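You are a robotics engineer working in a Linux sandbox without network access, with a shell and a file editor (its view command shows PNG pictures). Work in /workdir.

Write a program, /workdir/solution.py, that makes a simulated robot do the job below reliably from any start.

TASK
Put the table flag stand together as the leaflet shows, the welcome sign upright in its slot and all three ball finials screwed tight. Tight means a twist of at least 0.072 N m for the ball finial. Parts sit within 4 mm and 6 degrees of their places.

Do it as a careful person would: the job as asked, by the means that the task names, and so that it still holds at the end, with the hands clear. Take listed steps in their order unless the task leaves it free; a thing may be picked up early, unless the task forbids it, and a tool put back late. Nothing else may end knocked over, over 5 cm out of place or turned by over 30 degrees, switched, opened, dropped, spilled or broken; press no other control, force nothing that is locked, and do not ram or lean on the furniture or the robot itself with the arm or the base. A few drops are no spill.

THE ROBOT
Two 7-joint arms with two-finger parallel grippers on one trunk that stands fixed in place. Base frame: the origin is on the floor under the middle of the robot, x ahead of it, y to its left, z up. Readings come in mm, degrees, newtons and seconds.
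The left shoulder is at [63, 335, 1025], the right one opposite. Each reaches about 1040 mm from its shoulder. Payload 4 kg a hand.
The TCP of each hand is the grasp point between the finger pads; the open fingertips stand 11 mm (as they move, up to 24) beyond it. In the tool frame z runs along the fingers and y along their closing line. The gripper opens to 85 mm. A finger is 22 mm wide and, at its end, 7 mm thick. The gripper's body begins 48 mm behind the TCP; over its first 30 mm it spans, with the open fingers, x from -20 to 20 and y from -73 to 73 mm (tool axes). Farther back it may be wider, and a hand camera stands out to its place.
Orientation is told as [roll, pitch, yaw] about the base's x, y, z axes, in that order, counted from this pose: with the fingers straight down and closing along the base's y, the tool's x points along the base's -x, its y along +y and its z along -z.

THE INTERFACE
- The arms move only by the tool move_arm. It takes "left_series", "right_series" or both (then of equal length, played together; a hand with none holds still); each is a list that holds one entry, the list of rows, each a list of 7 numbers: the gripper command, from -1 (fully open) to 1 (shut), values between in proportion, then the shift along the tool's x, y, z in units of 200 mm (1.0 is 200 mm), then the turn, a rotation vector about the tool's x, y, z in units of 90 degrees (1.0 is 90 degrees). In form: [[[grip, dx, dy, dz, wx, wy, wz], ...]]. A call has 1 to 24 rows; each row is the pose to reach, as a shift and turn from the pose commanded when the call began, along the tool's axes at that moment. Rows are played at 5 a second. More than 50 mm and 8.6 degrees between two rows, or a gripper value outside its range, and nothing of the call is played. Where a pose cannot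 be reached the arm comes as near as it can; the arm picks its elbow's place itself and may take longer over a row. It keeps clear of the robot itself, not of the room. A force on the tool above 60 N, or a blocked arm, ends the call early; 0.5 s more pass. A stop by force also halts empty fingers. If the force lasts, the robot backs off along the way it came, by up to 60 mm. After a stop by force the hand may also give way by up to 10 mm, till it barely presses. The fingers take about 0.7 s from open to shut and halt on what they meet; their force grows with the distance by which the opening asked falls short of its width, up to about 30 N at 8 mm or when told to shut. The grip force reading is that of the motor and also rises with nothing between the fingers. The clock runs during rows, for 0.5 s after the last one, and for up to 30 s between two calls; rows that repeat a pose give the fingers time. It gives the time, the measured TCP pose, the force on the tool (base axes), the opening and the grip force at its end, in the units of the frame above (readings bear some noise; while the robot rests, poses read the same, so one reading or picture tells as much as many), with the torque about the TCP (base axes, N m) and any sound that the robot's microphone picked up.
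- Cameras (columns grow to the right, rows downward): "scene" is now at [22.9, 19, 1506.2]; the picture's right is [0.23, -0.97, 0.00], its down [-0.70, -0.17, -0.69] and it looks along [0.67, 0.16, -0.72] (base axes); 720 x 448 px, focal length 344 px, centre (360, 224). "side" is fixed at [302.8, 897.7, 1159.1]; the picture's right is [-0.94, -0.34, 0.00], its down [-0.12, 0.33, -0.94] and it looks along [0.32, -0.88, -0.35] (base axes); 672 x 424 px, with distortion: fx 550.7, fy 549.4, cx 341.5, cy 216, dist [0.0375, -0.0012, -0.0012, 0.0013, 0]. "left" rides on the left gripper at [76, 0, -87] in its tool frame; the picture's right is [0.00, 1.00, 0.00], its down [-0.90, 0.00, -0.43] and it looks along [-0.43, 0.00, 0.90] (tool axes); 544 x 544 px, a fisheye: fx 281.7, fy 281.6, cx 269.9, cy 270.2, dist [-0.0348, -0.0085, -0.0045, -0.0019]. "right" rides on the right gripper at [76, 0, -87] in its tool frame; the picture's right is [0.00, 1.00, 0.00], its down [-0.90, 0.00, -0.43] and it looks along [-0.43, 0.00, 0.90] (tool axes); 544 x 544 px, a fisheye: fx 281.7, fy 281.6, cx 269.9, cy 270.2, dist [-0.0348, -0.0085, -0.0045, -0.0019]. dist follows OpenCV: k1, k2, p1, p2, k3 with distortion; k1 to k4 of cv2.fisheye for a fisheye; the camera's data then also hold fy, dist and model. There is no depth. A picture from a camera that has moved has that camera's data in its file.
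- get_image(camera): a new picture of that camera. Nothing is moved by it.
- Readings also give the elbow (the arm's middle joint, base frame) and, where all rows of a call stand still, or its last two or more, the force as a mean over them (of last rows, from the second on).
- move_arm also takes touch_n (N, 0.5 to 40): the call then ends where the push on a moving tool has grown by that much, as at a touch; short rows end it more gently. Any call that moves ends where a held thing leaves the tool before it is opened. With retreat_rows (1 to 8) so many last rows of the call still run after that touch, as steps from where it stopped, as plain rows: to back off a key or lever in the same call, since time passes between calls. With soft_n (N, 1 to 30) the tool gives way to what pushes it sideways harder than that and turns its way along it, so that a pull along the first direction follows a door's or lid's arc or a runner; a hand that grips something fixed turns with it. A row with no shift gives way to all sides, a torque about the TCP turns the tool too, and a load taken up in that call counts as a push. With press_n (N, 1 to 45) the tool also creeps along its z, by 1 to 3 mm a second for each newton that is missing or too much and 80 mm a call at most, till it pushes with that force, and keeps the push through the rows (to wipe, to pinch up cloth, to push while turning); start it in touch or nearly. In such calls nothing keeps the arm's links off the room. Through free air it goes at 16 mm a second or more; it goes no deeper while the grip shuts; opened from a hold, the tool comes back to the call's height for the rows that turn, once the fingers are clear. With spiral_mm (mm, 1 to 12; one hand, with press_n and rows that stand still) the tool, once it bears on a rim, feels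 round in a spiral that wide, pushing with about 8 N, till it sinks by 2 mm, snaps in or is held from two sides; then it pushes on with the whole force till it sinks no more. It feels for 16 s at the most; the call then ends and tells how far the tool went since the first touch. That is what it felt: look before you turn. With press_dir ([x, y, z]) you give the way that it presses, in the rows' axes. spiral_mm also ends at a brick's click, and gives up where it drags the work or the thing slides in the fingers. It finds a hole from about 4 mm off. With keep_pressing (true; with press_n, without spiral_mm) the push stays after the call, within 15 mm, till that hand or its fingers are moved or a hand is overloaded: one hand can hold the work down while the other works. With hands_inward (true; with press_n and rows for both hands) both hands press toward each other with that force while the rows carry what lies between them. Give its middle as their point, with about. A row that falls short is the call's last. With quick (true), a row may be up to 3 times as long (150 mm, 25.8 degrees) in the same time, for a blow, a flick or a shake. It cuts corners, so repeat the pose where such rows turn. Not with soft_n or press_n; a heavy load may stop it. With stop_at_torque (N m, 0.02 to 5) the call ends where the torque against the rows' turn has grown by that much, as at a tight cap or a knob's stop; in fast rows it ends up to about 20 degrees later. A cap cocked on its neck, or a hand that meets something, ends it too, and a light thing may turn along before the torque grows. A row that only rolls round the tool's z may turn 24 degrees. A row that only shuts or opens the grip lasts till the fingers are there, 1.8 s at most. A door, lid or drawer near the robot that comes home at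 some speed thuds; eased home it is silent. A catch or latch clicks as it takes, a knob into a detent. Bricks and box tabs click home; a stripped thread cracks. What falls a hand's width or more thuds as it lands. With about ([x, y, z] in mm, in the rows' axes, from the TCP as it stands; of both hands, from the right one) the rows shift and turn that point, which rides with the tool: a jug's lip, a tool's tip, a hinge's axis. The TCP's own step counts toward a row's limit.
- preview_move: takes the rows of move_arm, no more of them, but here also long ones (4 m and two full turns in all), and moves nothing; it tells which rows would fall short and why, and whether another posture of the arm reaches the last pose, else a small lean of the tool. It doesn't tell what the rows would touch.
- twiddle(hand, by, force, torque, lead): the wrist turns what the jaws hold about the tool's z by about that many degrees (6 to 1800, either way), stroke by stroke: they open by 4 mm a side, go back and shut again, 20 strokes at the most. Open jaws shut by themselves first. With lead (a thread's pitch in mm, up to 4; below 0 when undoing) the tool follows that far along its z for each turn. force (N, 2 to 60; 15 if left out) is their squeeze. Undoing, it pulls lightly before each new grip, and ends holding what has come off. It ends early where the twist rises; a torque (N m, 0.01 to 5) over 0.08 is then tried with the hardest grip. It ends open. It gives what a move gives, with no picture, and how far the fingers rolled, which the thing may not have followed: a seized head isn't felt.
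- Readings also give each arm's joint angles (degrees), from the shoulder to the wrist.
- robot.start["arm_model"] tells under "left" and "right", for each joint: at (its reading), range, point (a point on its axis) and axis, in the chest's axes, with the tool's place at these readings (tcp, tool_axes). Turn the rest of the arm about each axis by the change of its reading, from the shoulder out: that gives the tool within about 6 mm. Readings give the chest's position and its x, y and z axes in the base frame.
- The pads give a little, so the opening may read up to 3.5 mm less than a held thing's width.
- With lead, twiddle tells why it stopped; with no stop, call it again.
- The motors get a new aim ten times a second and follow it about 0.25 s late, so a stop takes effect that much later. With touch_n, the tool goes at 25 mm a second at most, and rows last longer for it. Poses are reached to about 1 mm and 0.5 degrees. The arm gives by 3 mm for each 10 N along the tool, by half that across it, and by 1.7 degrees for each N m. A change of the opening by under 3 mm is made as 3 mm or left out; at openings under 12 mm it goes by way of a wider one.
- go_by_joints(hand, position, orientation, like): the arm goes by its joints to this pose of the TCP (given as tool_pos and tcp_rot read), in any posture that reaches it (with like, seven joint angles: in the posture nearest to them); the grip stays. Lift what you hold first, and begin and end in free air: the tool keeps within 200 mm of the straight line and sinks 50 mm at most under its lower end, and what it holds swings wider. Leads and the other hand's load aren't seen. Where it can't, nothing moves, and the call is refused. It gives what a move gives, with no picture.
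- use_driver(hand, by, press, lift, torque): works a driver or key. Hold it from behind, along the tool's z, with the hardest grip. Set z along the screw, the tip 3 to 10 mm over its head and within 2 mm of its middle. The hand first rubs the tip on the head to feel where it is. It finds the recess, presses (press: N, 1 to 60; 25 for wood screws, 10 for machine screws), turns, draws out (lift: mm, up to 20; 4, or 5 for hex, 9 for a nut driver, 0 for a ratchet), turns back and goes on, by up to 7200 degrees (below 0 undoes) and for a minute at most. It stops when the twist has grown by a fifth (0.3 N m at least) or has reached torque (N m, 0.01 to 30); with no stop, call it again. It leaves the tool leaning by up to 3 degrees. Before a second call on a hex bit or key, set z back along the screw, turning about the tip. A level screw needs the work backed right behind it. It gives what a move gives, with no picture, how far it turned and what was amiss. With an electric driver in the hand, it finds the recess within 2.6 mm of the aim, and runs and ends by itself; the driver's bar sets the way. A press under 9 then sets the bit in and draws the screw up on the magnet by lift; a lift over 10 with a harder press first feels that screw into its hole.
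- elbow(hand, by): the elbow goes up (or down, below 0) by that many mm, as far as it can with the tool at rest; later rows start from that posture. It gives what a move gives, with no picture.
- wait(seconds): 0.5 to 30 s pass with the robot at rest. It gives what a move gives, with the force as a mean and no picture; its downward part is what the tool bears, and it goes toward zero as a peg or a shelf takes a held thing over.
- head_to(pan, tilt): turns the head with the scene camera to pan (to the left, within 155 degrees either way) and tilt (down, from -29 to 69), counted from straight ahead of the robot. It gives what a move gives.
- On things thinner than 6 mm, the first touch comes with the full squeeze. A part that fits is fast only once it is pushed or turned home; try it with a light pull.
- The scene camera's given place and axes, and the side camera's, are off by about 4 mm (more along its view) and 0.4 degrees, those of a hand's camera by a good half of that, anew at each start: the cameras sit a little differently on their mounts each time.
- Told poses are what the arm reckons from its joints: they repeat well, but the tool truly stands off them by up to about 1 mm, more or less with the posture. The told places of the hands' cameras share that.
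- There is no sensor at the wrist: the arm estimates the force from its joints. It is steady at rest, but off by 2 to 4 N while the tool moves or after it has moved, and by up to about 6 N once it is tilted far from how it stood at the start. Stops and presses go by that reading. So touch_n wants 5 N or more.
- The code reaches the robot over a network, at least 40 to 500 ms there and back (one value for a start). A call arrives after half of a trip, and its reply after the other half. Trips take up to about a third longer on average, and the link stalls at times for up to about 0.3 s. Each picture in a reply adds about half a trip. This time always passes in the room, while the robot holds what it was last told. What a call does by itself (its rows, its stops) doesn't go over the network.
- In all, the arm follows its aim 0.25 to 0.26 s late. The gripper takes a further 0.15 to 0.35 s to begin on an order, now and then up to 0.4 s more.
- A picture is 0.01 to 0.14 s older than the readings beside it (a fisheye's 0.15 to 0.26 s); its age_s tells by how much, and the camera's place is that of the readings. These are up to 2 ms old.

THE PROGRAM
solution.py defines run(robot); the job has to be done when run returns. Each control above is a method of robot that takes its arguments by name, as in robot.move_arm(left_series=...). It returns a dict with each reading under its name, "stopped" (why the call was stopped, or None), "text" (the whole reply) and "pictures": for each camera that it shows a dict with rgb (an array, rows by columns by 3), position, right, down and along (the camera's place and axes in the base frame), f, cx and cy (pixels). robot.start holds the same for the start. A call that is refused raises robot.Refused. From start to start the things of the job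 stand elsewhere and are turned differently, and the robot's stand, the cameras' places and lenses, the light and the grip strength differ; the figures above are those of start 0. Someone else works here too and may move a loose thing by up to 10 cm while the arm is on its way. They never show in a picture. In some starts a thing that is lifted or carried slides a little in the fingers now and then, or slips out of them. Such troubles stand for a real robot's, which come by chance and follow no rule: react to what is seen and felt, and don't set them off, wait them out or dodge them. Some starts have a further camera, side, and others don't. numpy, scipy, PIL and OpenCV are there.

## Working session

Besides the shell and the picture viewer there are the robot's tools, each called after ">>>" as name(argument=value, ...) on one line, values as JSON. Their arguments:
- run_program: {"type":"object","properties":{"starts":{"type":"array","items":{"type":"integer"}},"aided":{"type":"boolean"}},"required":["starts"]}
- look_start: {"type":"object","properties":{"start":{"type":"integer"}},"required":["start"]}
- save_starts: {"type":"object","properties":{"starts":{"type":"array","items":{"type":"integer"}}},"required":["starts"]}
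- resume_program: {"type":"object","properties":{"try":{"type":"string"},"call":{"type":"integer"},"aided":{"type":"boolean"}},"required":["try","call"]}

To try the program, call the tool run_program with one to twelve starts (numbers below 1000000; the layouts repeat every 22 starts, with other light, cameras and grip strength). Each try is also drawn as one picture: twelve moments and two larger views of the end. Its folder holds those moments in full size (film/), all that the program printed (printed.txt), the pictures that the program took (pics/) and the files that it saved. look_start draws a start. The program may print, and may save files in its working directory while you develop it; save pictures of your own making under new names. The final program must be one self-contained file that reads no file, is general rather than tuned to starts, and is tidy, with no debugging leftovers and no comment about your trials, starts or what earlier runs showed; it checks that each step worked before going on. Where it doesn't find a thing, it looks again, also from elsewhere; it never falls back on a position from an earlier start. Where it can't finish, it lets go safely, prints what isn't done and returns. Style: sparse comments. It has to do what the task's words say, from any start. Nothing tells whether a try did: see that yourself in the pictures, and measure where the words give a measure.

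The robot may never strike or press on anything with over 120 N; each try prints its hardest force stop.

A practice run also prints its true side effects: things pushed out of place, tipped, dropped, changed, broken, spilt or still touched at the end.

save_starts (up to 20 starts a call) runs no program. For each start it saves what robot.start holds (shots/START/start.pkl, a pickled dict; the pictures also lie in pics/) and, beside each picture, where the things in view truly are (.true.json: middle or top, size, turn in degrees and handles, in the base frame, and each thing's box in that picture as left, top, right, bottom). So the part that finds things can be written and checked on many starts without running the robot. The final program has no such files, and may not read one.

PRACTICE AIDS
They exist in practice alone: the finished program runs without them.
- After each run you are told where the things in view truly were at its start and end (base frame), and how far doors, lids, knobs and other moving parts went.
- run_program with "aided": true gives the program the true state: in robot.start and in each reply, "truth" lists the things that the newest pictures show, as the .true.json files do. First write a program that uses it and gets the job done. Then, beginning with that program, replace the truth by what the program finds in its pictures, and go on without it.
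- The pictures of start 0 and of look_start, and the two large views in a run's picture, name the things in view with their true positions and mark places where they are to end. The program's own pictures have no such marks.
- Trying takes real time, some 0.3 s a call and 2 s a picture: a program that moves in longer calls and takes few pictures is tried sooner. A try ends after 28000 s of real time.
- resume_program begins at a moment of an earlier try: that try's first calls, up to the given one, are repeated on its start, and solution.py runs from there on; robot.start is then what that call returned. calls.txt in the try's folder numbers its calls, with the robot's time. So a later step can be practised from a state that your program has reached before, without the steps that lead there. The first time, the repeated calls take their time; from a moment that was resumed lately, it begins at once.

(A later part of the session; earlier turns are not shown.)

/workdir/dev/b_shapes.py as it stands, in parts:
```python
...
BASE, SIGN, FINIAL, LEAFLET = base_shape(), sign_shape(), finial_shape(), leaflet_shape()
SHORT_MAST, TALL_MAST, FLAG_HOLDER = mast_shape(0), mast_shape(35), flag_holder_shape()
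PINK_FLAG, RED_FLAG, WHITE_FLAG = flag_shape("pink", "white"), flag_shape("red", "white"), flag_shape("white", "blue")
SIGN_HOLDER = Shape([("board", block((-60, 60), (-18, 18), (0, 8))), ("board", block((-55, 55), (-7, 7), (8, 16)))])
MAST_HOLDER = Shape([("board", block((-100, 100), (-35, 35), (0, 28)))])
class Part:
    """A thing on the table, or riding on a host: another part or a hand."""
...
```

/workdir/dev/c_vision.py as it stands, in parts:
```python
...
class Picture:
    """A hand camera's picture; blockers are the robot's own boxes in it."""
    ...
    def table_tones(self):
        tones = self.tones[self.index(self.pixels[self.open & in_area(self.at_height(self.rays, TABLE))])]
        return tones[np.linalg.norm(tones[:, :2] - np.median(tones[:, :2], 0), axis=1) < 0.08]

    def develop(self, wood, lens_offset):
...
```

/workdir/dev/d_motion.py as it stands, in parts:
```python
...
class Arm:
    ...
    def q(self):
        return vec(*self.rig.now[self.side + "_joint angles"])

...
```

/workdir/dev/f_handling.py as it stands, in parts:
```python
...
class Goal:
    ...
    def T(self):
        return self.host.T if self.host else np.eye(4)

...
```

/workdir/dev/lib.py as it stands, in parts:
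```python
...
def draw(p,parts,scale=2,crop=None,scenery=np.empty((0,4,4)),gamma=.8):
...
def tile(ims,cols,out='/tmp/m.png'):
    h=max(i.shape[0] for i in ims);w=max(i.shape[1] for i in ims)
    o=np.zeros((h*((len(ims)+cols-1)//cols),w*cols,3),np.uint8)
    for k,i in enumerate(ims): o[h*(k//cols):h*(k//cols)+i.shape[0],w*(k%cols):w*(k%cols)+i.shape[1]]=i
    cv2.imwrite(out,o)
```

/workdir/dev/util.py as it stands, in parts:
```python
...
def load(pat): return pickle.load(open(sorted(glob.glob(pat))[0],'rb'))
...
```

>>> run_program(starts=[7], aided=true)

```text
start 7: the program ran to its end; ended at 2223 s after 1163 calls; force stops 0; side effects: none; picture: runs/024_start7/film.png
truly, at the start (base frame, mm): flag stand base middle [712.0, 164.0, 755.0], turned -95.0 degrees; short mast middle [672.0, 410.0, 816.0], turned 0.0 degrees; pink flag middle [803.0, 28.0, 767.0], turned -73.0 degrees; tall mast middle [812.0, 411.0, 833.0], turned 0.0 degrees; red flag middle [642.0, -217.0, 767.0], turned -60.0 degrees; short mast middle [742.0, 411.0, 816.0], turned 0.0 degrees; white flag middle [561.0, 7.0, 767.0], turned -6.0 degrees; welcome sign middle [592.0, 196.0, 766.0], turned -87.0 degrees; ball finial middle [625.0, 312.0, 749.0], turned 105.0 degrees; ball finial middle [536.0, 170.0, 749.0], turned -175.0 degrees; ball finial middle [551.0, 306.0, 749.0], turned -10.0 degrees; sign holder middle [592.0, 196.0, 748.0], turned -87.0 degrees; mast holder middle [742.0, 411.0, 754.0], turned -90.0 degrees; flag holder middle [735.0, -127.0, 761.0], turned -92.0 degrees
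truly, at the end (base frame, mm): flag stand base middle [712.0, 164.0, 755.0], turned -95.0 degrees; short mast middle [735.0, 253.0, 818.0], turned 76.0 degrees; pink flag middle [803.0, 28.0, 767.0], turned -73.0 degrees; tall mast middle [727.0, 164.0, 835.0], turned 15.0 degrees; red flag middle [724.0, 128.0, 886.0], turned -95.0 degrees; short mast middle [719.0, 74.0, 818.0], turned -41.0 degrees; white flag middle [561.0, 7.0, 767.0], turned -6.0 degrees; welcome sign middle [688.0, 167.0, 766.0], turned -95.0 degrees; ball finial middle [625.0, 312.0, 749.0], turned 105.0 degrees; ball finial middle [536.0, 170.0, 749.0], turned -175.0 degrees; ball finial middle [551.0, 306.0, 749.0], turned -10.0 degrees; sign holder middle [594.0, 196.0, 748.0], turned -86.0 degrees; mast holder middle [742.0, 411.0, 754.0], turned -90.0 degrees
t f82 p192 tall m 41/76 d[ 0.3 -1.1  0.2] err [ 3.2 -1.1 -0.3] yaw 73/15 tilt 2/0; red fl 226/267 d[-0.3 -1.5 -0.4] err [ 1.7 -0.4 -0.7] yaw -95/-95 tilt 1/1
  1473  inspect f83 p193,194 tall m 2/15 24/44 d[-2.7  1.5 -0.1] err [ 0.5  0.4 -0.4] yaw 73/15 tilt 0/0; red fl 86/129 99/129 d[-1.2  0.2  0.2] err [ 0.6  0.8 -0.5] yaw -95/-95 tilt 2/2
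  1495 examine white flag True p196 [561.7   7.4 769. ] err [0.7 0.4 2. ] yaw -6/-6 tilt 0/0
  1495 pick white flag left w2 lean 30 [541.5   9.4 799.8]
Could not put the white flag on: the white flag has moved
  1508 recover 
  1508 survey 
  1608 examine white flag True p211 [560.9   7.2 768.9] err [-0.1  0.2  1.9] yaw -6/-6 tilt 0/0
  1608  survey []
  1619 examine white flag True p213 [561.4   7.2 769.2] err [0.4 0.2 2.2] yaw -6/-6 tilt 0/0
  1619 pick white flag right w2 lean 15 [574.1   5.7 801.6]
Could not put the white flag on: the white flag has moved
  1640 recover 
  1640 survey 
  1763 examine white flag True p228 [561.7   7.3 769.3] err [0.7 0.3 2.3] yaw -6/-6 tilt 0/0
  1763  survey []
  1785 examine pink flag True p230 [803.6  28.1 767.2] err [0.6 0.1 0.2] yaw -73/-73 tilt 1/0
  1785 set_aside pink flag
  1785  set_aside False
Could not put the pink flag on: there is no grasp for the pink flag
  1785 recover 
  1785 survey 
  1924 examine white flag True p246 [561.3   7.2 769.5] err [0.3 0.2 2.5] yaw -6/-6 tilt 0/0
  1924 examine white flag True p246 [561.3   7.2 769.5] err [0.3 0.2 2.5] yaw -6/-6 tilt 0/0
  1924  survey []
  1947 examine pink flag True p248 [804.1  28.4 768.3] err [1.1 0.4 1.3] yaw -73/-73 tilt 0/0
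  1947 set_aside pink flag
  1947  set_aside False
Could not put the pink flag on: there is no grasp for the pink flag
  1947 recover 
  1947 survey 
  2049 examine white flag True p262 [561.7   7.6 769.1] err [0.7 0.6 2.1] yaw -6/-6 tilt 0/0
  2049  survey []
  2067 examine white flag True p264 [561.2   7.7 768.7] err [0.2 0.7 1.7] yaw -6/-6 tilt 0/0
  2067 pick white flag right w2 lean 15 [553.1   8.6 801.1]
Could not put the white flag on: the white flag has moved
  2086 recover 
  2086 survey 
  2191 examine white flag True p279 [562.2   7.4 769.3] err [1.2 0.4 2.3] yaw -6/-6 tilt 0/0
  2191  survey []
  2209 examine white flag True p281 [561.5   7.8 769. ] err [0.5 0.8 2. ] yaw -6/-6 tilt 0/0
  2209 pick white flag left w2 lean 15 [565.9   7.3 801.4]
Could not put the white flag on: the white flag has moved
Not done: put the white flag on, and what follows it.
  2223 cpu 99 pictures 282
```

```bash
cd /workdir/runs/024_start7; head -75 printed.txt | cut -c1-250
```

```text
     0 survey 
    83 missing ['welcome sign', 'tall mast', 'short mast', 'short mast', 'pink flag', 'red flag', 'white flag', 'ball finial', 'ball finial', 'ball finial']
   102 examine red flag True p14 [ 641.2 -216.7  765.2] err [-0.8  0.3 -1.8] yaw -60/-60 tilt 0/0
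   130 examine white flag True p16 [562.    7.7 769. ] err [1.  0.7 2. ] yaw -6/-6 tilt 0/0
   130  survey []
   150 examine welcome sign True p18 [593.1 195.6 766.6] err [ 1.1 -0.4  0.6] yaw -87/-87 tilt 2/0
   150 pick welcome sign left w4 lean 2 [592.4 195.8 792.6]
   167  close_in left open 4.0 off [ 0.2  0.4 -0.1] F [1.2, 0.6, 0.6] | f1 p19 welcom 66/86 d[0.5 0.  0. ] err [ 1.6 -0.4  0.6] yaw -87/-87 tilt 2/0
   170  fit_load f3 p20 welcom 26/45 d[0.9 1.2 0.1] err [  0.7   1.5 -10.7] yaw -82/-87 tilt 69/2
   173  carry True seat 0 lean 1
   202  fit_load f5 p21,22,23 base 163/242 126/248 56/199 d[-0.6 -0.1 -0. ] err [ 1.5  1.2 -0.5] yaw -95/-95 tilt 0/0; welcom 51/89 43/82 11/43 d[ 0.9  0.8 -0.5] err [ 0.6  1.1 -1. ] yaw -95/-95 tilt 2/1
   207  fit_load f7 p24,25 base 162/234 66/185 d[ 0.1  0.2 -0.4] err [ 1.6  1.4 -0.9] yaw -95/-95 tilt 0/0; welcom 53/88 8/14 d[-0.3 -1.3 -0.5] err [ 1.1  2.  -2.4] yaw -95/-95 tilt 0/1
   207  offset [ 0.8 -0.4  1.2]
   215  offset [ 0.8 -1.7  1. ]
   215  confirm f8 p26,27 base 203/281 69/211 d[-0.3 -0.3  0.1] err [ 1.3  1.1 -0.8] yaw -95/-95 tilt 0/0; welcom 39/57 20/32 d[-0.5  0.3 -1.6] err [ 0.3  1.  -2.4] yaw -95/-95 tilt 1/0
   239 examine short mast True p29 [673.3 410.  813.8] err [ 1.3 -0.  -2.2] yaw 158/0 tilt 0/0
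   239 pick short mast left w12 lean 45 [671.9 419.8 813.2]
   262  close_in left open 12.0 off [ 0.  -0.  -0.8] F [0.9, 0.2, -0.5] | f9 p30 short  75/111 d[-0.8 -1.5  0. ] err [ 0.5 -1.5 -2.2] yaw 158/0 tilt 0/0
   265  fit_load f11 p31 short  16/72 d[ 0.3 -0.5  2.4] err [  2.5 -12.5 -14.2] yaw -179/0 tilt 74/0
   274  carry True seat 22 lean 43
   286  fit_load f13 p32,33,34 base 177/302 123/209 115/209 d[-0.3 -1.3  0.9] err [ 1.  -0.2  0.2] yaw -95/-95 tilt 0/0; short  22/86 3/75 3/74 d[ 0.  -0.2 -0.5] err [  0.7  -0.4 -26.4] yaw -115/76 tilt 52/2
   292  fit_load f15 p35,36 base 171/271 91/211 d[1.8 0.1 0.7] err [2.7 0.3 0.8] yaw -95/-95 tilt 0/0; short  30/108 3/85 d[-1.2  0.2  1.4] err [ 5.9 -0.6 -7.2] yaw -118/76 tilt 41/1
   292  offset [1.4 7.5 0.7]
   301  offset [ 1.1 -0.4  0.8]
   301  confirm f16 p37,38 base 169/270 99/187 d[-0.4 -0.5 -0. ] err [ 2.2 -0.4  0.7] yaw -95/-95 tilt 0/0; short  73/110 37/84 d[-0.5 -0.5 -0.4] err [ 1.3 -0.9 -0.5] yaw -125/76 tilt 1/0
   331 examine short mast True p40 [742.2 411.2 814.3] err [ 0.2  0.2 -1.7] yaw 172/0 tilt 1/0
   331 pick short mast left w12 lean 45 [732.9 407.5 813.7]
   351  close_in left open 12.0 off [-0.1 -0.3  0.1] F [-1.3, 0.8, -0.3] | f17 p41 short  65/111 d[ 2.1 -0.7  0. ] err [ 2.3 -0.5 -1.7] yaw 172/0 tilt 0/0
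   354  fit_load f19 p42 short  21/81 d[0.5 0.7 2.2] err [  9.    4.1 -14.6] yaw 140/0 tilt 75/0
   361  carry True seat 15 lean 43
   380  fit_load f21 p43,44,45 base 164/261 55/131 48/131 d[-0.3  0.3 -0.2] err [ 1.9 -0.1  0.4] yaw -95/-95 tilt 0/0; short  31/114 10/35 21/72 d[ 0.5 -0.3  0.1] err [ -0.   -0.4 -12.7] yaw 130/-42 tilt 3/2
   386  fit_load f23 p46,47 base 160/270 21/108 d[ 0.4 -0.4 -0.4] err [ 2.4 -0.4 -0. ] yaw -95/-95 tilt 0/0; short  41/75 24/60 d[ 1.6 -0.5  4.2] err [ 0.1 -0.7 -0.7] yaw 130/-41 tilt 0/1
   386  offset [0.4 6.7 0.2]
   395  offset [ 0.8 -0.9  0.6]
   395  confirm f24 p48,49 base 155/271 27/120 d[-0.4 -0.   0.2] err [ 2.2 -0.5  0.3] yaw -95/-95 tilt 0/0; short  74/111 36/84 d[-0.3  0.5 -0.7] err [ 0.9 -0.8 -0.9] yaw 130/-41 tilt 1/0
   426 examine tall mast True p51 [811.8 411.8 832.3] err [-0.2  0.8 -0.7] yaw 55/0 tilt 0/0
   426 pick tall mast left w12 lean 45 [805.4 419.4 814.2]
   439  close_in left open 11.6 off [ 0.5 -0.2 -0.7] F [0.5, 0.5, -0.4] | f25 p52 tall m 62/114 d[ 1.2 -2.1  0. ] err [ 1.  -1.3 -0.7] yaw 55/0 tilt 0/0
   442  fit_load f27 p53 tall m 15/58 d[1.1 0.  0.3] err [ 20.9 -24.4 -13.1] yaw 46/0 tilt 72/0
   449  carry True seat 12 lean 43
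   465  fit_load f29 p54,55,56 base 190/320 81/138 39/137 d[0.9 0.  0.9] err [ 3.1 -0.5  1.2] yaw -95/-95 tilt 0/0; tall m 16/78 22/61 18/59 d[ 0.4  0.5 -0.6] err [  0.2   0.1 -11.7] yaw 84/29 tilt 3/2
   468   ! move_arm {'stopped': "stopped in row 4 (left hand): the force on the tool changed by as much as was asked; the commanded pose now lies on the row's line, as fa
   470   ! move_arm {'stopped': "stopped in row 2 (left hand): the force on the tool changed by as much as was asked; the commanded pose now lies on the row's line, as fa
   472  fit_load f31 p57,58 base 195/338 45/144 d[ 0.6 -0.2 -0.2] err [ 3.7 -0.3  1. ] yaw -95/-95 tilt 0/0; tall m 24/98 5/83 d[ 0.7  0.7 -0.7] err [ 19.1  -5.2 -19.4] yaw 83/30 tilt 49/2
   472  offset [ 1.7 21.6  1.7]
   472  offset [ 1.7 21.6  1.7]
   475  carry False seat 12 lean 44
   477  fit_load f33 p59,60 base 202/328 41/140 d[-0.1  0.1  0.1] err [3.4 0.3 1.2] yaw -95/-95 tilt 0/0; tall m 38/128 4/93 d[-0.3  0.8  2.9] err [ 28.2  -9.6 -25.8] yaw 82/30 tilt 40/2
   480   ! move_arm {'stopped': "stopped in row 3 (left hand): the force on the tool changed by as much as was asked; the commanded pose now lies on the row's line, as fa
   482   ! move_arm {'stopped': "stopped in row 3 (left hand): the force on the tool changed by as much as was asked; the commanded pose now lies on the row's line, as fa
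   484  fit_load f35 p61,62 base 197/340 47/131 d[ 0.2 -0.2 -0.1] err [3.5 0.2 1.1] yaw -95/-95 tilt 0/0; tall m 30/82 23/54 d[-1.8  0.9  0. ] err [-2.1  0.  -8.2] yaw 85/30 tilt 2/2
   484  offset [ 1.2 22.4  0.4]
   484  offset [ 1.2 22.4  0.4]
   487  carry False seat 12 lean 43
   489  fit_load f37 p63,64 base 193/330 42/144 d[ 0.  -0.5 -0.1] err [ 3.4 -0.5  1. ] yaw -95/-95 tilt 0/0; tall m 40/120 5/84 d[-0.6  0.9  1.8] err [ 13.4  -5.2 -15.9] yaw 80/29 tilt 54/2
   492   ! move_arm {'stopped': "stopped in row 3 (left hand): the force on the tool changed by as much as was asked; the commanded pose now lies on the row's line, as fa
   494   ! move_arm {'stopped': "stopped in row 3 (left hand): the force on the tool changed by as much as was asked; the commanded pose now lies on the row's line, as fa
   496  fit_load f39 p65,66 base 201/338 39/142 d[0.2 0.6 0. ] err [3.5 0.4 1.1] yaw -95/-95 tilt 0/0; tall m 26/102 5/80 d[-1.7  1.2  1.7] err [ 17.4  -6.6 -19.6] yaw 81/29 tilt 48/2
   496  offset [ 1.4 23.1  0.6]
   496  offset [ 1.4 23.1  0.6]
   499  carry False seat 12 lean 43
   501  fit_load f41 p67,68 base 201/329 47/143 d[-0.2  0.2 -0.1] err [3.3 0.4 1.1] yaw -95/-95 tilt 0/0; tall m 34/134 6/83 d[-0.4  0.5  1.1] err [  7.5  -3.3 -21.5] yaw 80/29 tilt 53/2
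   504   ! move_arm {'stopped': "stopped in row 3 (left hand): the force on the tool changed by as much as was asked; the commanded pose now lies on the row's line, as fa
   506   ! move_arm {'stopped': "stopped in row 4 (left hand): the force on the tool changed by as much as was asked; the commanded pose now lies on the row's line, as fa
   509  fit_load f43 p69,70 base 208/340 49/134 d[-0.  -0.3  0.1] err [3.3 0.3 1.2] yaw -95/-95 tilt 0/0; tall m 29/81 23/57 d[-0.8  0.3  0. ] err [-0.9  0.2 -9.6] yaw 85/29 tilt 0/1
   509  offset [ 1.3 23.   1. ]
   509  offset [ 1.3 23.   1. ]
   511  carry False seat 12 lean 44
   514  fit_load f45 p71,72 base 196/333 46/142 d[0.2 0.1 0. ] err [3.4 0.2 1.2] yaw -95/-95 tilt 0/0; tall m 33/129 4/91 d[-0.3  0.9  1.5] err [ 16.8  -5.9 -24.1] yaw 82/29 tilt 47/2
   516   ! move_arm {'stopped': "stopped in row 4 (left hand): the force on the tool changed by as much as was asked; the commanded pose now lies on the row's line, as fa
   518   ! move_arm {'stopped': "stopped in row 3 (left hand): the force on the tool changed by as much as was asked; the commanded pose now lies on the row's line, as fa
   521  fit_load f47 p73,74 base 204/341 40/142 d[ 0.2 -0.1 -0.1] err [3.5 0.3 1.1] yaw -95/-95 tilt 0/0; tall m 34/95 4/84 d[0.1 0.7 1.1] err [ 17.5  -6.3 -12.4] yaw 80/29 tilt 54/1
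   521  offset [ 1.2 22.8  1.1]
   521  offset [ 1.2 22.8  1.1]
   523  carry False seat 12 lean 43
```

```bash
cd /workdir/dev; cat >> lib.py <<'E'
SHAPES={'leaflet':LEAFLET,'base':BASE,'welcome sign':SIGN,'tall mast':TALL_MAST,'short mast':SHORT_MAST,'pink flag':PINK_FLAG,'red flag':RED_FLAG,'white flag':WHITE_FLAG,'ball finial':FINIAL,'sign holder':SIGN_HOLDER,'mast holder':MAST_HOLDER,'flag holder':FLAG_HOLDER}
def rundir(r): return r if os.path.isdir(r) else glob.glob('/workdir/runs/'+r+'*')[0]
def cams(D):
    c={}
    for f in sorted(glob.glob(D+'/p0[0-3]*.pkl')):
        d=pickle.load(open(f,'rb'))
        if d['camera'] is not None: c[d['side']]=d['camera']
    return c
def pic(D,n):
    D=rundir(D); d=pickle.load(open(D+'/p%03d.pkl'%n,'rb')); raw=cv2.imread(D+'/p%03d.jpg'%n)[...,::-1]
    p=Picture({**d['pic'],'rgb':raw},d['tool'],d['blockers']); p.raw=raw; p.n=n; p.side=d['side']; p.truth=d['truth']; p.now=d['now']
    p.parts=[Part(a,SHAPES[a],T) for a,T in d['parts']]
    cam=d['camera'] or cams(D).get(d['side'])
    if cam is None: cam=(np.median(p.table_tones(),0),np.zeros(3))
    p.develop(*cam); return p
def load_fit(D,n):
    D=rundir(D); f=pickle.load(open(D+'/f%03d.pkl'%n,'rb')); f['pictures']=[pic(D,k) for k in f['pics']]
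    f['parts']=[Part(a,SHAPES[a],T) for a,T in zip(f['names'],f['after'])]; return f
E
cat > show.py <<'E'
from lib import *
# show.py run half fN fN pN ...
D=sys.argv[1]; h=int(sys.argv[2]); ims=[]; size=int(os.environ.get('S',380))
for a in sys.argv[3:]:
    if a[0]=='f':
        f=load_fit(D,int(a[1:])); q=f['parts'][-1]; c=q.T[:3,3]*.6+.4*q.middle
        ims+=[draw(p,f['parts'],size/2/h,(c,h),f['scenery']) for p in f['pictures']]
    else:
        p=pic(D,int(a[1:])); ims.append(draw(p,[q for q in p.parts if q.local is not None and 'holder' not in q.name] if a[0]=='p' else [],size/544))
tile(ims,int(os.environ.get('C',4)))
E
python show.py 024 150 f26 f28 f30 f4 
```

```text
(no output)
```

View /tmp/m.png

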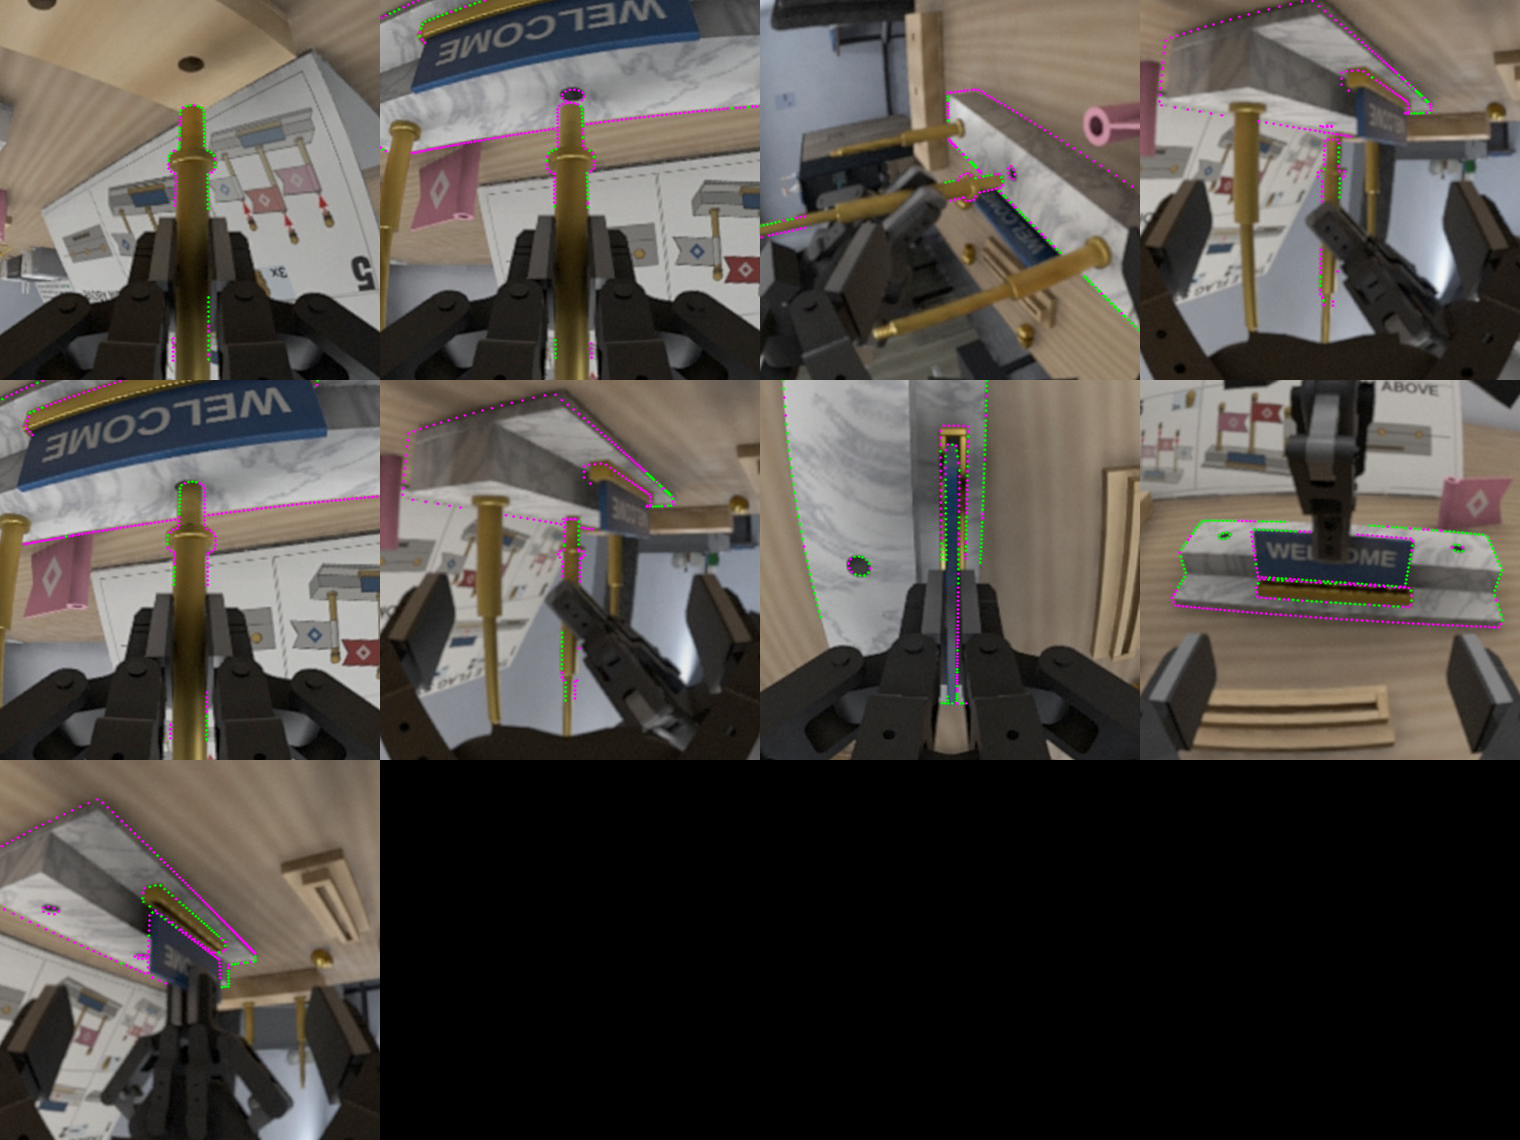

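```bash
cd /workdir/dev && wc -l *.py && cat a_core.py b_boxes.py
```

```text
   181 a_core.py
   105 b_boxes.py
   187 b_shapes.py
    39 base0.py
   302 c_vision.py
    44 collect.py
   170 core.py
   180 d_motion.py
   184 e_scene.py
    59 exp.py
   311 f_handling.py
   258 g_job.py
    18 lay.py
    54 lib.py
    16 mont.py
    10 show.py
    37 stats.py
    37 t1.py
    22 tcal.py
    18 tchk.py
    46 tdims.py
    12 tdraw.py
    33 tplan.py
    16 trect.py
    23 tsearch.py
    30 util.py
    37 x_hooks.py
    52 x_job.py
     7 x_survey.py
  2488 total
import copy

import cv2
import numpy as np
from scipy.spatial.transform import Rotation

HANDS = ("left", "right")
X, Y, Z = np.eye(3)
DOWN = np.diag([-1.0, 1.0, -1.0])


# ---------------------------------------------------------------- geometry

def vec(*v):
    return np.array(v, float)


def norm(v):
    return float(np.linalg.norm(v))


def unit(v):
    v = np.asarray(v, float)
    return v / (np.linalg.norm(v, axis=-1, keepdims=True) + 1e-12)


def rot(axis, degrees):
    return Rotation.from_rotvec(unit(axis) * np.radians(degrees)).as_matrix()


def rotvec(R):
    return Rotation.from_matrix(R).as_rotvec(degrees=True)


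def from_rotvec(w):
    return Rotation.from_rotvec(np.array(w, float), degrees=True).as_matrix()


def angle(a, b):
    return float(np.degrees(np.arccos(np.clip(unit(a) @ unit(b), -1, 1))))


def heading(v):
    return float(np.degrees(np.arctan2(v[1], v[0])))


def level(degrees):
    return vec(np.cos(np.radians(degrees)), np.sin(np.radians(degrees)), 0)


def wrap(degrees):
    return (degrees + 180) % 360 - 180


def frame(z, x):
    z = unit(z)
    x = unit(x - (x @ z) * z)
    return np.column_stack([x, np.cross(z, x), z])


def pose(p=(0, 0, 0), R=np.eye(3)):
    T = np.eye(4)
    T[:3, :3], T[:3, 3] = R, p
    return T


def inv(T):
    return pose(-T[:3, :3].T @ T[:3, 3], T[:3, :3].T)


def apply(T, points):
    return np.asarray(points, float) @ T[:3, :3].T + T[:3, 3]


def shifted(T, d):
    out = np.array(T)
    out[..., :3, 3] += d
    return out


def backed(T, distance):
    return shifted(T, -distance * T[..., :3, 2])


def turned(T, R, about):
    return pose(about + R @ (T[:3, 3] - about), R @ T[:3, :3])


def swing(a, b):
    """The shortest turn that takes direction a to b."""
    return rot(np.cross(a, b), angle(a, b))


def blend(A, B, t):
    w = rotvec(A[:3, :3].T @ B[:3, :3])
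    return pose(A[:3, 3] + t * (B[:3, 3] - A[:3, 3]), A[:3, :3] @ from_rotvec(t * w))


def gap(A, B):
    return norm(A[:3, 3] - B[:3, 3]), norm(rotvec(A[:3, :3].T @ B[:3, :3]))


def tool_down(camera_heading, lean=0.0, lean_heading=None):
    """Tool axes with the fingers down; a lean swings them toward lean_heading."""
    R = frame(-Z, level(camera_heading))
    way = level(camera_heading if lean_heading is None else lean_heading)
    return rot(np.cross(way, Z), lean) @ R


# -------------------------------------------------------------- kinematics

def spin(axis, q):
    K = np.cross(np.eye(3), axis)
    q = np.radians(q)[:, None, None]
    return np.eye(3) + np.sin(q) * K + (1 - np.cos(q)) * (K @ K)


class Chain:
    def __init__(self, model, chest):
        P, A = np.array(model["point"], float), unit(model["axis"])
        tcp, axes = np.array(model["tcp"], float), np.array(model["tool_axes"], float)
        for i, q in enumerate(model["at"]):
            R = rot(A[i], -q)
            P[i + 1:] = (P[i + 1:] - P[i]) @ R.T + P[i]
            A[i + 1:] = A[i + 1:] @ R.T
            tcp, axes = R @ (tcp - P[i]) + P[i], axes @ R.T
        self.points, self.axes = P + chest, np.round(A)
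        self.tcp, self.tool = tcp + chest, np.round(axes.T)
        self.low, self.high = np.array(model["range"], float).T
        self.sign = self.axes.sum(1)
        self.shoulder = vec(*self.points[0, :2], self.points[1, 2])
        self.upper, self.fore, self.hand = np.diff([*self.points[1::2, 2], self.tcp[2]])

    def forward(self, q):
        n = len(q)
        R, p = np.tile(np.eye(3), (n, 1, 1)), np.tile(self.points[0], (n, 1))
        joints, axes = np.empty((n, 7, 3)), np.empty((n, 7, 3))
        for i, link in enumerate(np.diff([*self.points, self.tcp], axis=0)):
            joints[:, i], axes[:, i] = p, R @ self.axes[i]
            R = R @ spin(self.axes[i], q[:, i])
            p = p + R @ link
        return p, R @ self.tool, joints, axes

    def refine(self, q, T, rounds=6):
        for i in range(rounds + 1):
            p, R, joints, axes = self.forward(q)
            turn = 0.5 * np.cross(R, T[..., :3, :3], axis=-2).sum(-1)
            err = np.concatenate([T[..., :3, 3] - p, 300 * turn], 1)
            if i < rounds:
                J = np.concatenate([np.cross(axes, p[:, None] - joints), 300 * axes], 2)
                step = J @ np.linalg.solve(J.transpose(0, 2, 1) @ J + 30 * np.eye(6), err[..., None])
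                q = np.clip(q + np.clip(np.degrees(step[..., 0]), -15, 15), self.low, self.high)
        return q, np.linalg.norm(err, axis=1)

    def margin(self, q):
        return np.minimum(q - self.low, self.high - q).min(-1)

    def postures(self, T):
        """Joint angles that reach T, over the elbow's swing and both wrist branches."""
        reach = T[:3, 3] - self.hand * T[:3, 2] - self.shoulder
        d = norm(reach)
        if not 330 < d < self.upper + self.fore - 4:
            return np.empty((0, 7))
        F = frame(reach, Z)
        along = (d * d + self.upper ** 2 - self.fore ** 2) / (2 * d)
        around = np.radians(np.arange(-100, 101, 10.0))[:, None]
        elbow = along * F[:, 2] + np.sqrt(self.upper ** 2 - along ** 2) * (
            np.cos(around) * F[:, 0] + np.sin(around) * F[:, 1])
        q, R = [], np.eye(3)
        for link in (elbow, reach - elbow, np.tile(T[:3, 2], (len(elbow), 1))):
            v = unit((link[:, None] @ R)[:, 0])
            q += [np.degrees(np.arctan2(v[:, 1], v[:, 0])), np.degrees(np.arccos(v[:, 2]))]
            R = R @ spin(Z, q[-2]) @ spin(Y, q[-1])
        x = (T[:3, :3] @ self.tool.T)[:, 0] @ R
        q = np.column_stack(q + [np.degrees(np.arctan2(x[:, 1], x[:, 0]))])
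        q = wrap(np.vstack([q, q * [1, 1, 1, 1, 1, -1, 1] + [0, 0, 0, 0, 180, 0, 180]]) * self.sign)
        q = q[self.margin(q) > 0]
        if len(q):
            q, err = self.refine(q, T, 4)
            q = q[(err < 1) & (self.margin(q) > 3)]
        return q


# ------------------------------------------------------------------- boxes

NOTHING = np.empty((0, 4, 4))


def box(x, y, z):
    """An oriented box: a pose whose last row holds the half sizes."""
    low, high = np.sort(np.array([x, y, z], float)).T
    B = pose((low + high) / 2)
    B[3, :3] = (high - low) / 2
    return B


def placed(T, boxes):
    out = np.array(boxes, float).reshape(-1, 4, 4)
    out[:, :3] = T[:3, :3] @ out[:, :3]
    out[:, :3, 3] += T[:3, 3]
    return out


def grid(*axes):
    return np.stack(np.meshgrid(*axes, indexing="ij"), -1).reshape(-1, len(axes))


def beads(boxes):
    """Spheres (x, y, z, radius) that fill the boxes."""
    out = [np.empty((0, 4))]
    for B in boxes:
        radius = B[3, :3].min()
        room = B[3, :3] - radius
        counts = np.ceil(2 * room / max(1.3 * radius, 6) - 0.05).astype(int) + 1
        P = apply(B, grid(*[np.linspace(-r, r, n) for r, n in zip(room, counts)]))
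        out.append(np.column_stack([P, np.full(len(P), radius)]))
    return np.vstack(out)


def carried(T, spheres):
    """The spheres, or points, at each of the poses T."""
    P = spheres[:, :3] @ T[:, :3, :3].transpose(0, 2, 1) + T[:, None, :3, 3]
    return np.concatenate([P, np.broadcast_to(spheres[:, 3:], (*P.shape[:2], spheres.shape[1] - 3))], 2)


def dots(points):
    return np.concatenate([points, 0 * points[..., :1]], -1)


def clearance(spheres, boxes, enough=40.0):
    """Least distance to the boxes for each row of spheres; below 0 inside one."""
    S = spheres.reshape(-1, 4)
    least = np.full(len(S), float(enough))
    for B in boxes:
        reach = np.abs(B[:3, :3]) @ B[3, :3] + enough
        near = np.flatnonzero(np.abs(S[:, 2] - B[2, 3]) < reach[2] + S[:, 3])
        near = near[(np.abs(S[near, :2] - B[:2, 3]) < reach[:2] + S[near, 3:]).all(1)]
        out = np.abs((S[near, :3] - B[:3, 3]) @ B[:3, :3]) - B[3, :3]
        d = np.linalg.norm(np.maximum(out, 0), axis=1) + np.minimum(out.max(1), 0)
        least[near] = np.minimum(least[near], d - S[near, 3])
    return least.reshape(spheres.shape[:2]).min(1, initial=enough)


def hidden(eye, points, boxes, slack=0.3):
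    """Which of the points lie behind a box as seen from eye."""
    R, half = boxes[:, :3, :3], boxes[:, None, 3, :3]
    origin = (eye - boxes[:, None, :3, 3]) @ R
    way = (points - eye) @ R + 1e-9
    a, b = (-half - origin) / way, (half - origin) / way
    enter, leave = np.minimum(a, b).max(2), np.maximum(a, b).min(2)
    end = 1 - slack / np.linalg.norm(points - eye, axis=1)
    return ((enter < leave) & (enter > 0) & (enter < end)).any(0)


def fingertip(opening):
    """How far the fingers end beyond the TCP."""
    return np.sqrt(57.15 ** 2 - (opening / 2 - 4.9) ** 2) - 32.05


def hand_boxes(opening):
    inner, tip = opening / 2, fingertip(opening)
    outer = 63 + 0.13 * opening
    fingers = [((-11, 11), (inner, inner + 7), (tip - 37, tip)),
               ((-11, 11), (inner, inner + 13), (tip - 44, tip - 6)),
               ((-19, 19), (inner + 2, inner + 31), (tip - 68, tip - 42)),
               ((-19, 19), (inner + 8, (inner + 31 + outer) / 2), (tip - 82, tip - 55)),
               ((-19, 19), (25, outer), (-78 - 0.15 * opening, -52))]
    return np.array([box(x, side * np.array(y), z) for x, y, z in fingers for side in (1, -1)] + [
        box((-20, 20), (-42, 42), (-104, -48)), box((-38, 38), (-38, 38), (-225, -98)),
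        box((-47, 47), (-47, 47), (-356, -190)), box((-58, -28), (-20, 20), (-121, -81)),
        box((35, 79), (-46, 46), (-170, -134)), box((35, 68), (-6, 6), (-124, -103)),
        box((65, 99), (-16, 16), (-116, -82))])


def finger_beads(opening):
    boxes = hand_boxes(opening)[:4]
    corners = [apply(B, grid((-1, 1), (-1, 1), (1,)) * B[3, :3]) for B in boxes]
    return np.vstack([beads(boxes), dots(np.vstack(corners))])


def palm_beads(opening):
    return beads(hand_boxes(opening)[4:])


def hand_beads(opening):
    return np.vstack([finger_beads(opening), palm_beads(opening)])
```

```bash
cd /workdir/dev && cat b_shapes.py
```

```text
# ------------------------------------------------------------------ shapes

TABLE = 740.0
UPRIGHT = np.eye(3)
ROLLS = range(0, 360, 15)


def block(x, y, z):
    return grid(x, y, z).astype(float)


def drum(radius, z, x=0.0, y=0.0):
    ring = radius * np.array([level(a) for a in range(0, 360, 12)])
    return np.vstack([ring + (x, y, height) for height in z])


def ball(radius, z):
    return np.vstack([drum(radius * np.cos(a), [z + radius * np.sin(a)]) for a in np.linspace(-1.5, 1.5, 17)])


def diamond(half_x, half_z, y):
    return vec((-half_x, 0, 0), (0, 0, half_z), (half_x, 0, 0), (0, 0, -half_z)) + (36, y, 0)


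class Shape:
    """Convex solids and flat marks for the edge fit, coloured probes for the search.

    rests lists the ways it can stand or lie, as (axes, height of the origin over the table);
    play is how far it may be off such a rest, in mm and degrees.
    """

    def __init__(self, solids, probes=(), rests=(), marks=(), play=(0.5, 0.1)):
        self.solids, self.probes, self.rests, self.marks, self.play = solids, probes, rests, marks, play
        self.boxes = np.array([box(*zip(V.min(0), V.max(0))) for _, V in solids])
        self.corners = np.vstack([V for _, V in solids])
        self.middle = (self.corners.min(0) + self.corners.max(0)) / 2
        self.grasps = []


class Grasps:
    """Ways to pinch a shape at one width, each given as (point, closing line, approach, depth, cost).

    The fingertips end depth past the point; bite is the least that they must reach below it
    where a surface is in their way. The hand camera is best on the side that camera points to.
    """

    def __init__(self, shape, width, opening, ways, camera, bite=6.0, shut=0.0):
        self.width, self.opening, self.bite, self.shut = width, opening, bite, shut
        rows = [(pose(point - (fingertip(width) - depth) * unit(z), frame(z, side * np.cross(y, z))), depth, cost)
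                for point, y, z, depth, cost in ways for side in (1, -1)]
        T, depth, cost = map(np.array, zip(*rows))
        free = clearance(carried(np.linalg.inv(T), beads(shape.boxes)), hand_boxes(width + 2), 2) > -1
        self.T, self.depth, self.cost = T[free], depth[free], (cost - T[:, :3, 0] @ camera)[free]
        shape.grasps.append(self)


def around_axis(heights, slopes, best):
    return [(height * Z, level(roll + 90), rot(level(roll + 90), -slope) @ -Z, 11, abs(slope - best) / 30)
            for height in heights for slope in slopes for roll in ROLLS]


def base_shape():
    return Shape(
        [("white", block((-120, 120), (-37.5, 37.5), (0, 8))), ("white", block((-120, 120), (-9.5, 37.5), (8, 30))),
         ("brass", block((-53, 53), (-30.2, -19.6), (8, 16)))],
        [("white", grid((-112, -60, -30, 30, 60, 112), (-3, 31), (30,))),
         ("white", grid((-110, -75, 75, 110), (-31,), (8,))),
         ("-white", np.vstack([grid((-135, 135), (-25, 0, 25), (15,)), grid((-100, 0, 100), (-50, 55), (15,))])),
         ("brass", grid((-40, 0, 40), (-29, -21), (15,)))],
        [(UPRIGHT, 0)], [("dark", drum(4.7, [30.0], *hole[:2])) for hole in HOLES])


def sign_shape():
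    shape = Shape(
        [("blue", block((-49.7, 49.7), (-1.9, 1.9), (0, 36)))],
        [("blue", np.vstack([grid(np.linspace(-46, 46, 7), (0,), (29, 34)), grid((-47, 47), (0,), (12, 21))])),
         ("-blue", np.vstack([grid((-57, 57), (0,), (12, 30)), grid((-35, 0, 35), (-9, 9), (44,))]))],
        [(UPRIGHT, 8), (rot(X, 90), 2)], play=(1, 1))
    Grasps(shape, 4, 12, [(vec(x, 0, z), Y, rot(Y, lean) @ -Z, 7, abs(x) / 25 + abs(lean) / 40 + z / 4)
                          for x in (-40, -20, 0, 20, 40) for z in (26, 29) for lean in range(-75, 76, 15)], 0 * Z)
    return shape


def mast_shape(extra):
    steps = [(4.8, 0, 21), (8.7, 21, 25), (5.9, 25, 75 + extra), (3.3, 75 + extra, 127 + extra),
             (2.3, 127 + extra, 137 + extra)]
    shape = Shape([("brass", drum(r, z)) for r, *z in steps],
                  [("brass", grid((0,), (0,), np.linspace(24, 130 + extra, 14))),
                   ("-brass", grid((0,), (0,), (150 + extra, 160 + extra, 170 + extra)))],
                  [(UPRIGHT, 7), (rot(Y, 94), 10)], play=(1, 1.5))
    Grasps(shape, 12, 26, around_axis([58], (35, 45, 60, 75, 90, 105), 45), -1.5 * Z, bite=5)
    return shape


def finial_shape():
    shape = Shape(
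        [("brass", drum(6.8, (0, 8))), ("brass", drum(8, (8, 13.2))), ("brass", ball(8.8, 21))],
        [("brass", np.vstack([grid((0,), (-4, 4), (2, 8)), grid((0,), (-6.5, 0, 6.5), (13, 21)), [(0, 0, 27)]])),
         ("-brass", np.vstack([grid((0,), (-10, 10), (1, 5)), grid((0,), (-13, 13), (21,)), [(0, 0, -6), (0, 0, 35)]]))],
        [(rot(Y, 88), 8)], play=(0.7, 3))
    Grasps(shape, 18, 28, around_axis([BALL], (45, 60, 75, 90, 105, 120, 135), 60), -Z, bite=6)
    return shape


def flag_shape(colour, mark):
    halves = [np.array([(x, y, s * z) for x, z in ((6, 0), (66, 0), (77.6, 27.5), (6, 27.5)) for y in (-0.8, 0.8)])
              for s in (1, -1)]
    cloth = (colour, np.vstack([grid((0, 14, 58), (0,), (-22, 0, 22)), grid((36, 70), (0,), (-23, 23)),
                                grid((0,), (-5, 5), (-22, 22))]))
    emblem = (mark, diamond(10.5, 12, 0))
    around = ("-" + colour, np.vstack([grid((-13,), (0,), (-15, 15)), grid((15, 65), (0,), (-35, 35)), [(76, 0, 0)]]))
    shape = Shape([(colour, drum(6.9, (-27.4, 27.4)))] + [(colour, half) for half in halves],
                  [emblem, cloth, around] if colour == "white" else [cloth, emblem, around],
                  [(UPRIGHT, 27.5), (UPRIGHT, 41.5), (rot(Y, 4.7) @ rot(X, 90), 7), (rot(X, 90), 17)],
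                  [(c, diamond(*size, y)) for c, size in ((mark, (14.3, 16.4)), ("-" + mark, (6.2, 7.1)))
                   for y in (-0.85, 0.85)], play=(5, 10))
    both = (1, -1)
    Grasps(shape, 1.6, 16, [(vec(x, 0, 17 * s), Y, rot(Y, lean) @ Z * -s, 9, x / 30 + abs(lean) / 40)
                            for x in (23, 30, 44) for s in both for lean in range(-75, 76, 15)], -0.7 * X)
    Grasps(shape, 55, 63, [(vec(x, 0, 0), Z, rot(Z, lean) @ Y * s, 8, x / 10 + abs(lean) / 12)
                           for x in (21, 26, 32, 40) for s in both for lean in range(-50, 51, 10)],
           -0.7 * X, bite=2.8, shut=47)
    Grasps(shape, 14, 20, [(vec(0, 0, z), rot(Z, s * tilt) @ X, rot(Z, s * tilt) @ rot(X, lean) @ Y * -s,
                            (tilt / 8 - 11 * abs(np.sin(np.radians(lean)))) / np.cos(np.radians(lean)),
                            7 + abs(lean) / 15 + abs(tilt - 20) / 10 + abs(z) / 15)
                           for z in (-12, 0, 12) for s in both for tilt in (15, 20, 30, 45)
                           for lean in range(-30, 31, 15)], 0 * Z, bite=1.5)
    return shape


def flag_holder_shape():
    inside = np.vstack([grid((-47, 47), np.linspace(-95, 95, 5), (14,)), grid((-24, 0, 24), (-95, 95), (14,))])
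    outside = inside + 13 * np.sign(inside) * (np.abs(inside) == (47, 95, -1))
    pegs = [("peg", drum(3, (14, 42), -34, y)) for y in (-70, 0, 70)]
    return Shape([("board", block((-52.5, 52.5), (-100, 100), (0, 14))), *pegs],
                 [("board", inside), ("-board", outside)], [(UPRIGHT, 0)])


def leaflet_shape():
    R = rot(X, -25)
    shape = Shape([("white", block((-210, 210), (0, 2), (0, 294)) @ R.T)],
                  [("white", np.vstack([grid(np.linspace(-200, 200, 9), (0,), (6, 20)),
                                        grid((-203, 203), (0,), (50, 90, 130))]) @ R.T),
                   ("-white", np.vstack([grid((-222, 222), (0,), (10, 50, 90)) @ R.T,
                                         grid(np.linspace(-200, 200, 7), (-12,), (0,))]))],
                  [(UPRIGHT, 0)], play=(0.5, 0.5))
    shape.boxes = placed(pose(R=R), box((-210, 210), (0, 250), (0, 294)))
    return shape


HOLES = [vec(x, 14, 30) for x in (-90, 0, 90)]
SLOT = vec(0, -24.9, 16)
BALL = 21.0
BASE, SIGN, FINIAL, LEAFLET = base_shape(), sign_shape(), finial_shape(), leaflet_shape()
SHORT_MAST, TALL_MAST, FLAG_HOLDER = mast_shape(0), mast_shape(35), flag_holder_shape()
PINK_FLAG, RED_FLAG, WHITE_FLAG = flag_shape("pink", "white"), flag_shape("red", "white"), flag_shape("white", "blue")
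SIGN_HOLDER = Shape([("board", block((-60, 60), (-18, 18), (0, 8))), ("board", block((-55, 55), (-7, 7), (8, 16)))])
MAST_HOLDER = Shape([("board", block((-100, 100), (-35, 35), (0, 28)))])


class Part:
    """A thing on the table, or riding on a host: another part or a hand."""

    def __init__(self, name, shape, T=None):
        self.name, self.shape, self.host, self.local = name, shape, None, T

    @property
    def T(self):
        return self.host.T @ self.local if self.host else self.local

    @T.setter
    def T(self, T):
        self.local = inv(self.host.T) @ T if self.host else T

    def hand_to(self, host):
        T, self.host = self.T, host
        self.T = T

    @property
    def boxes(self):
        return NOTHING if self.local is None else placed(self.T, self.shape.boxes)

    @property
    def middle(self):
        return apply(self.T, self.shape.middle)
```

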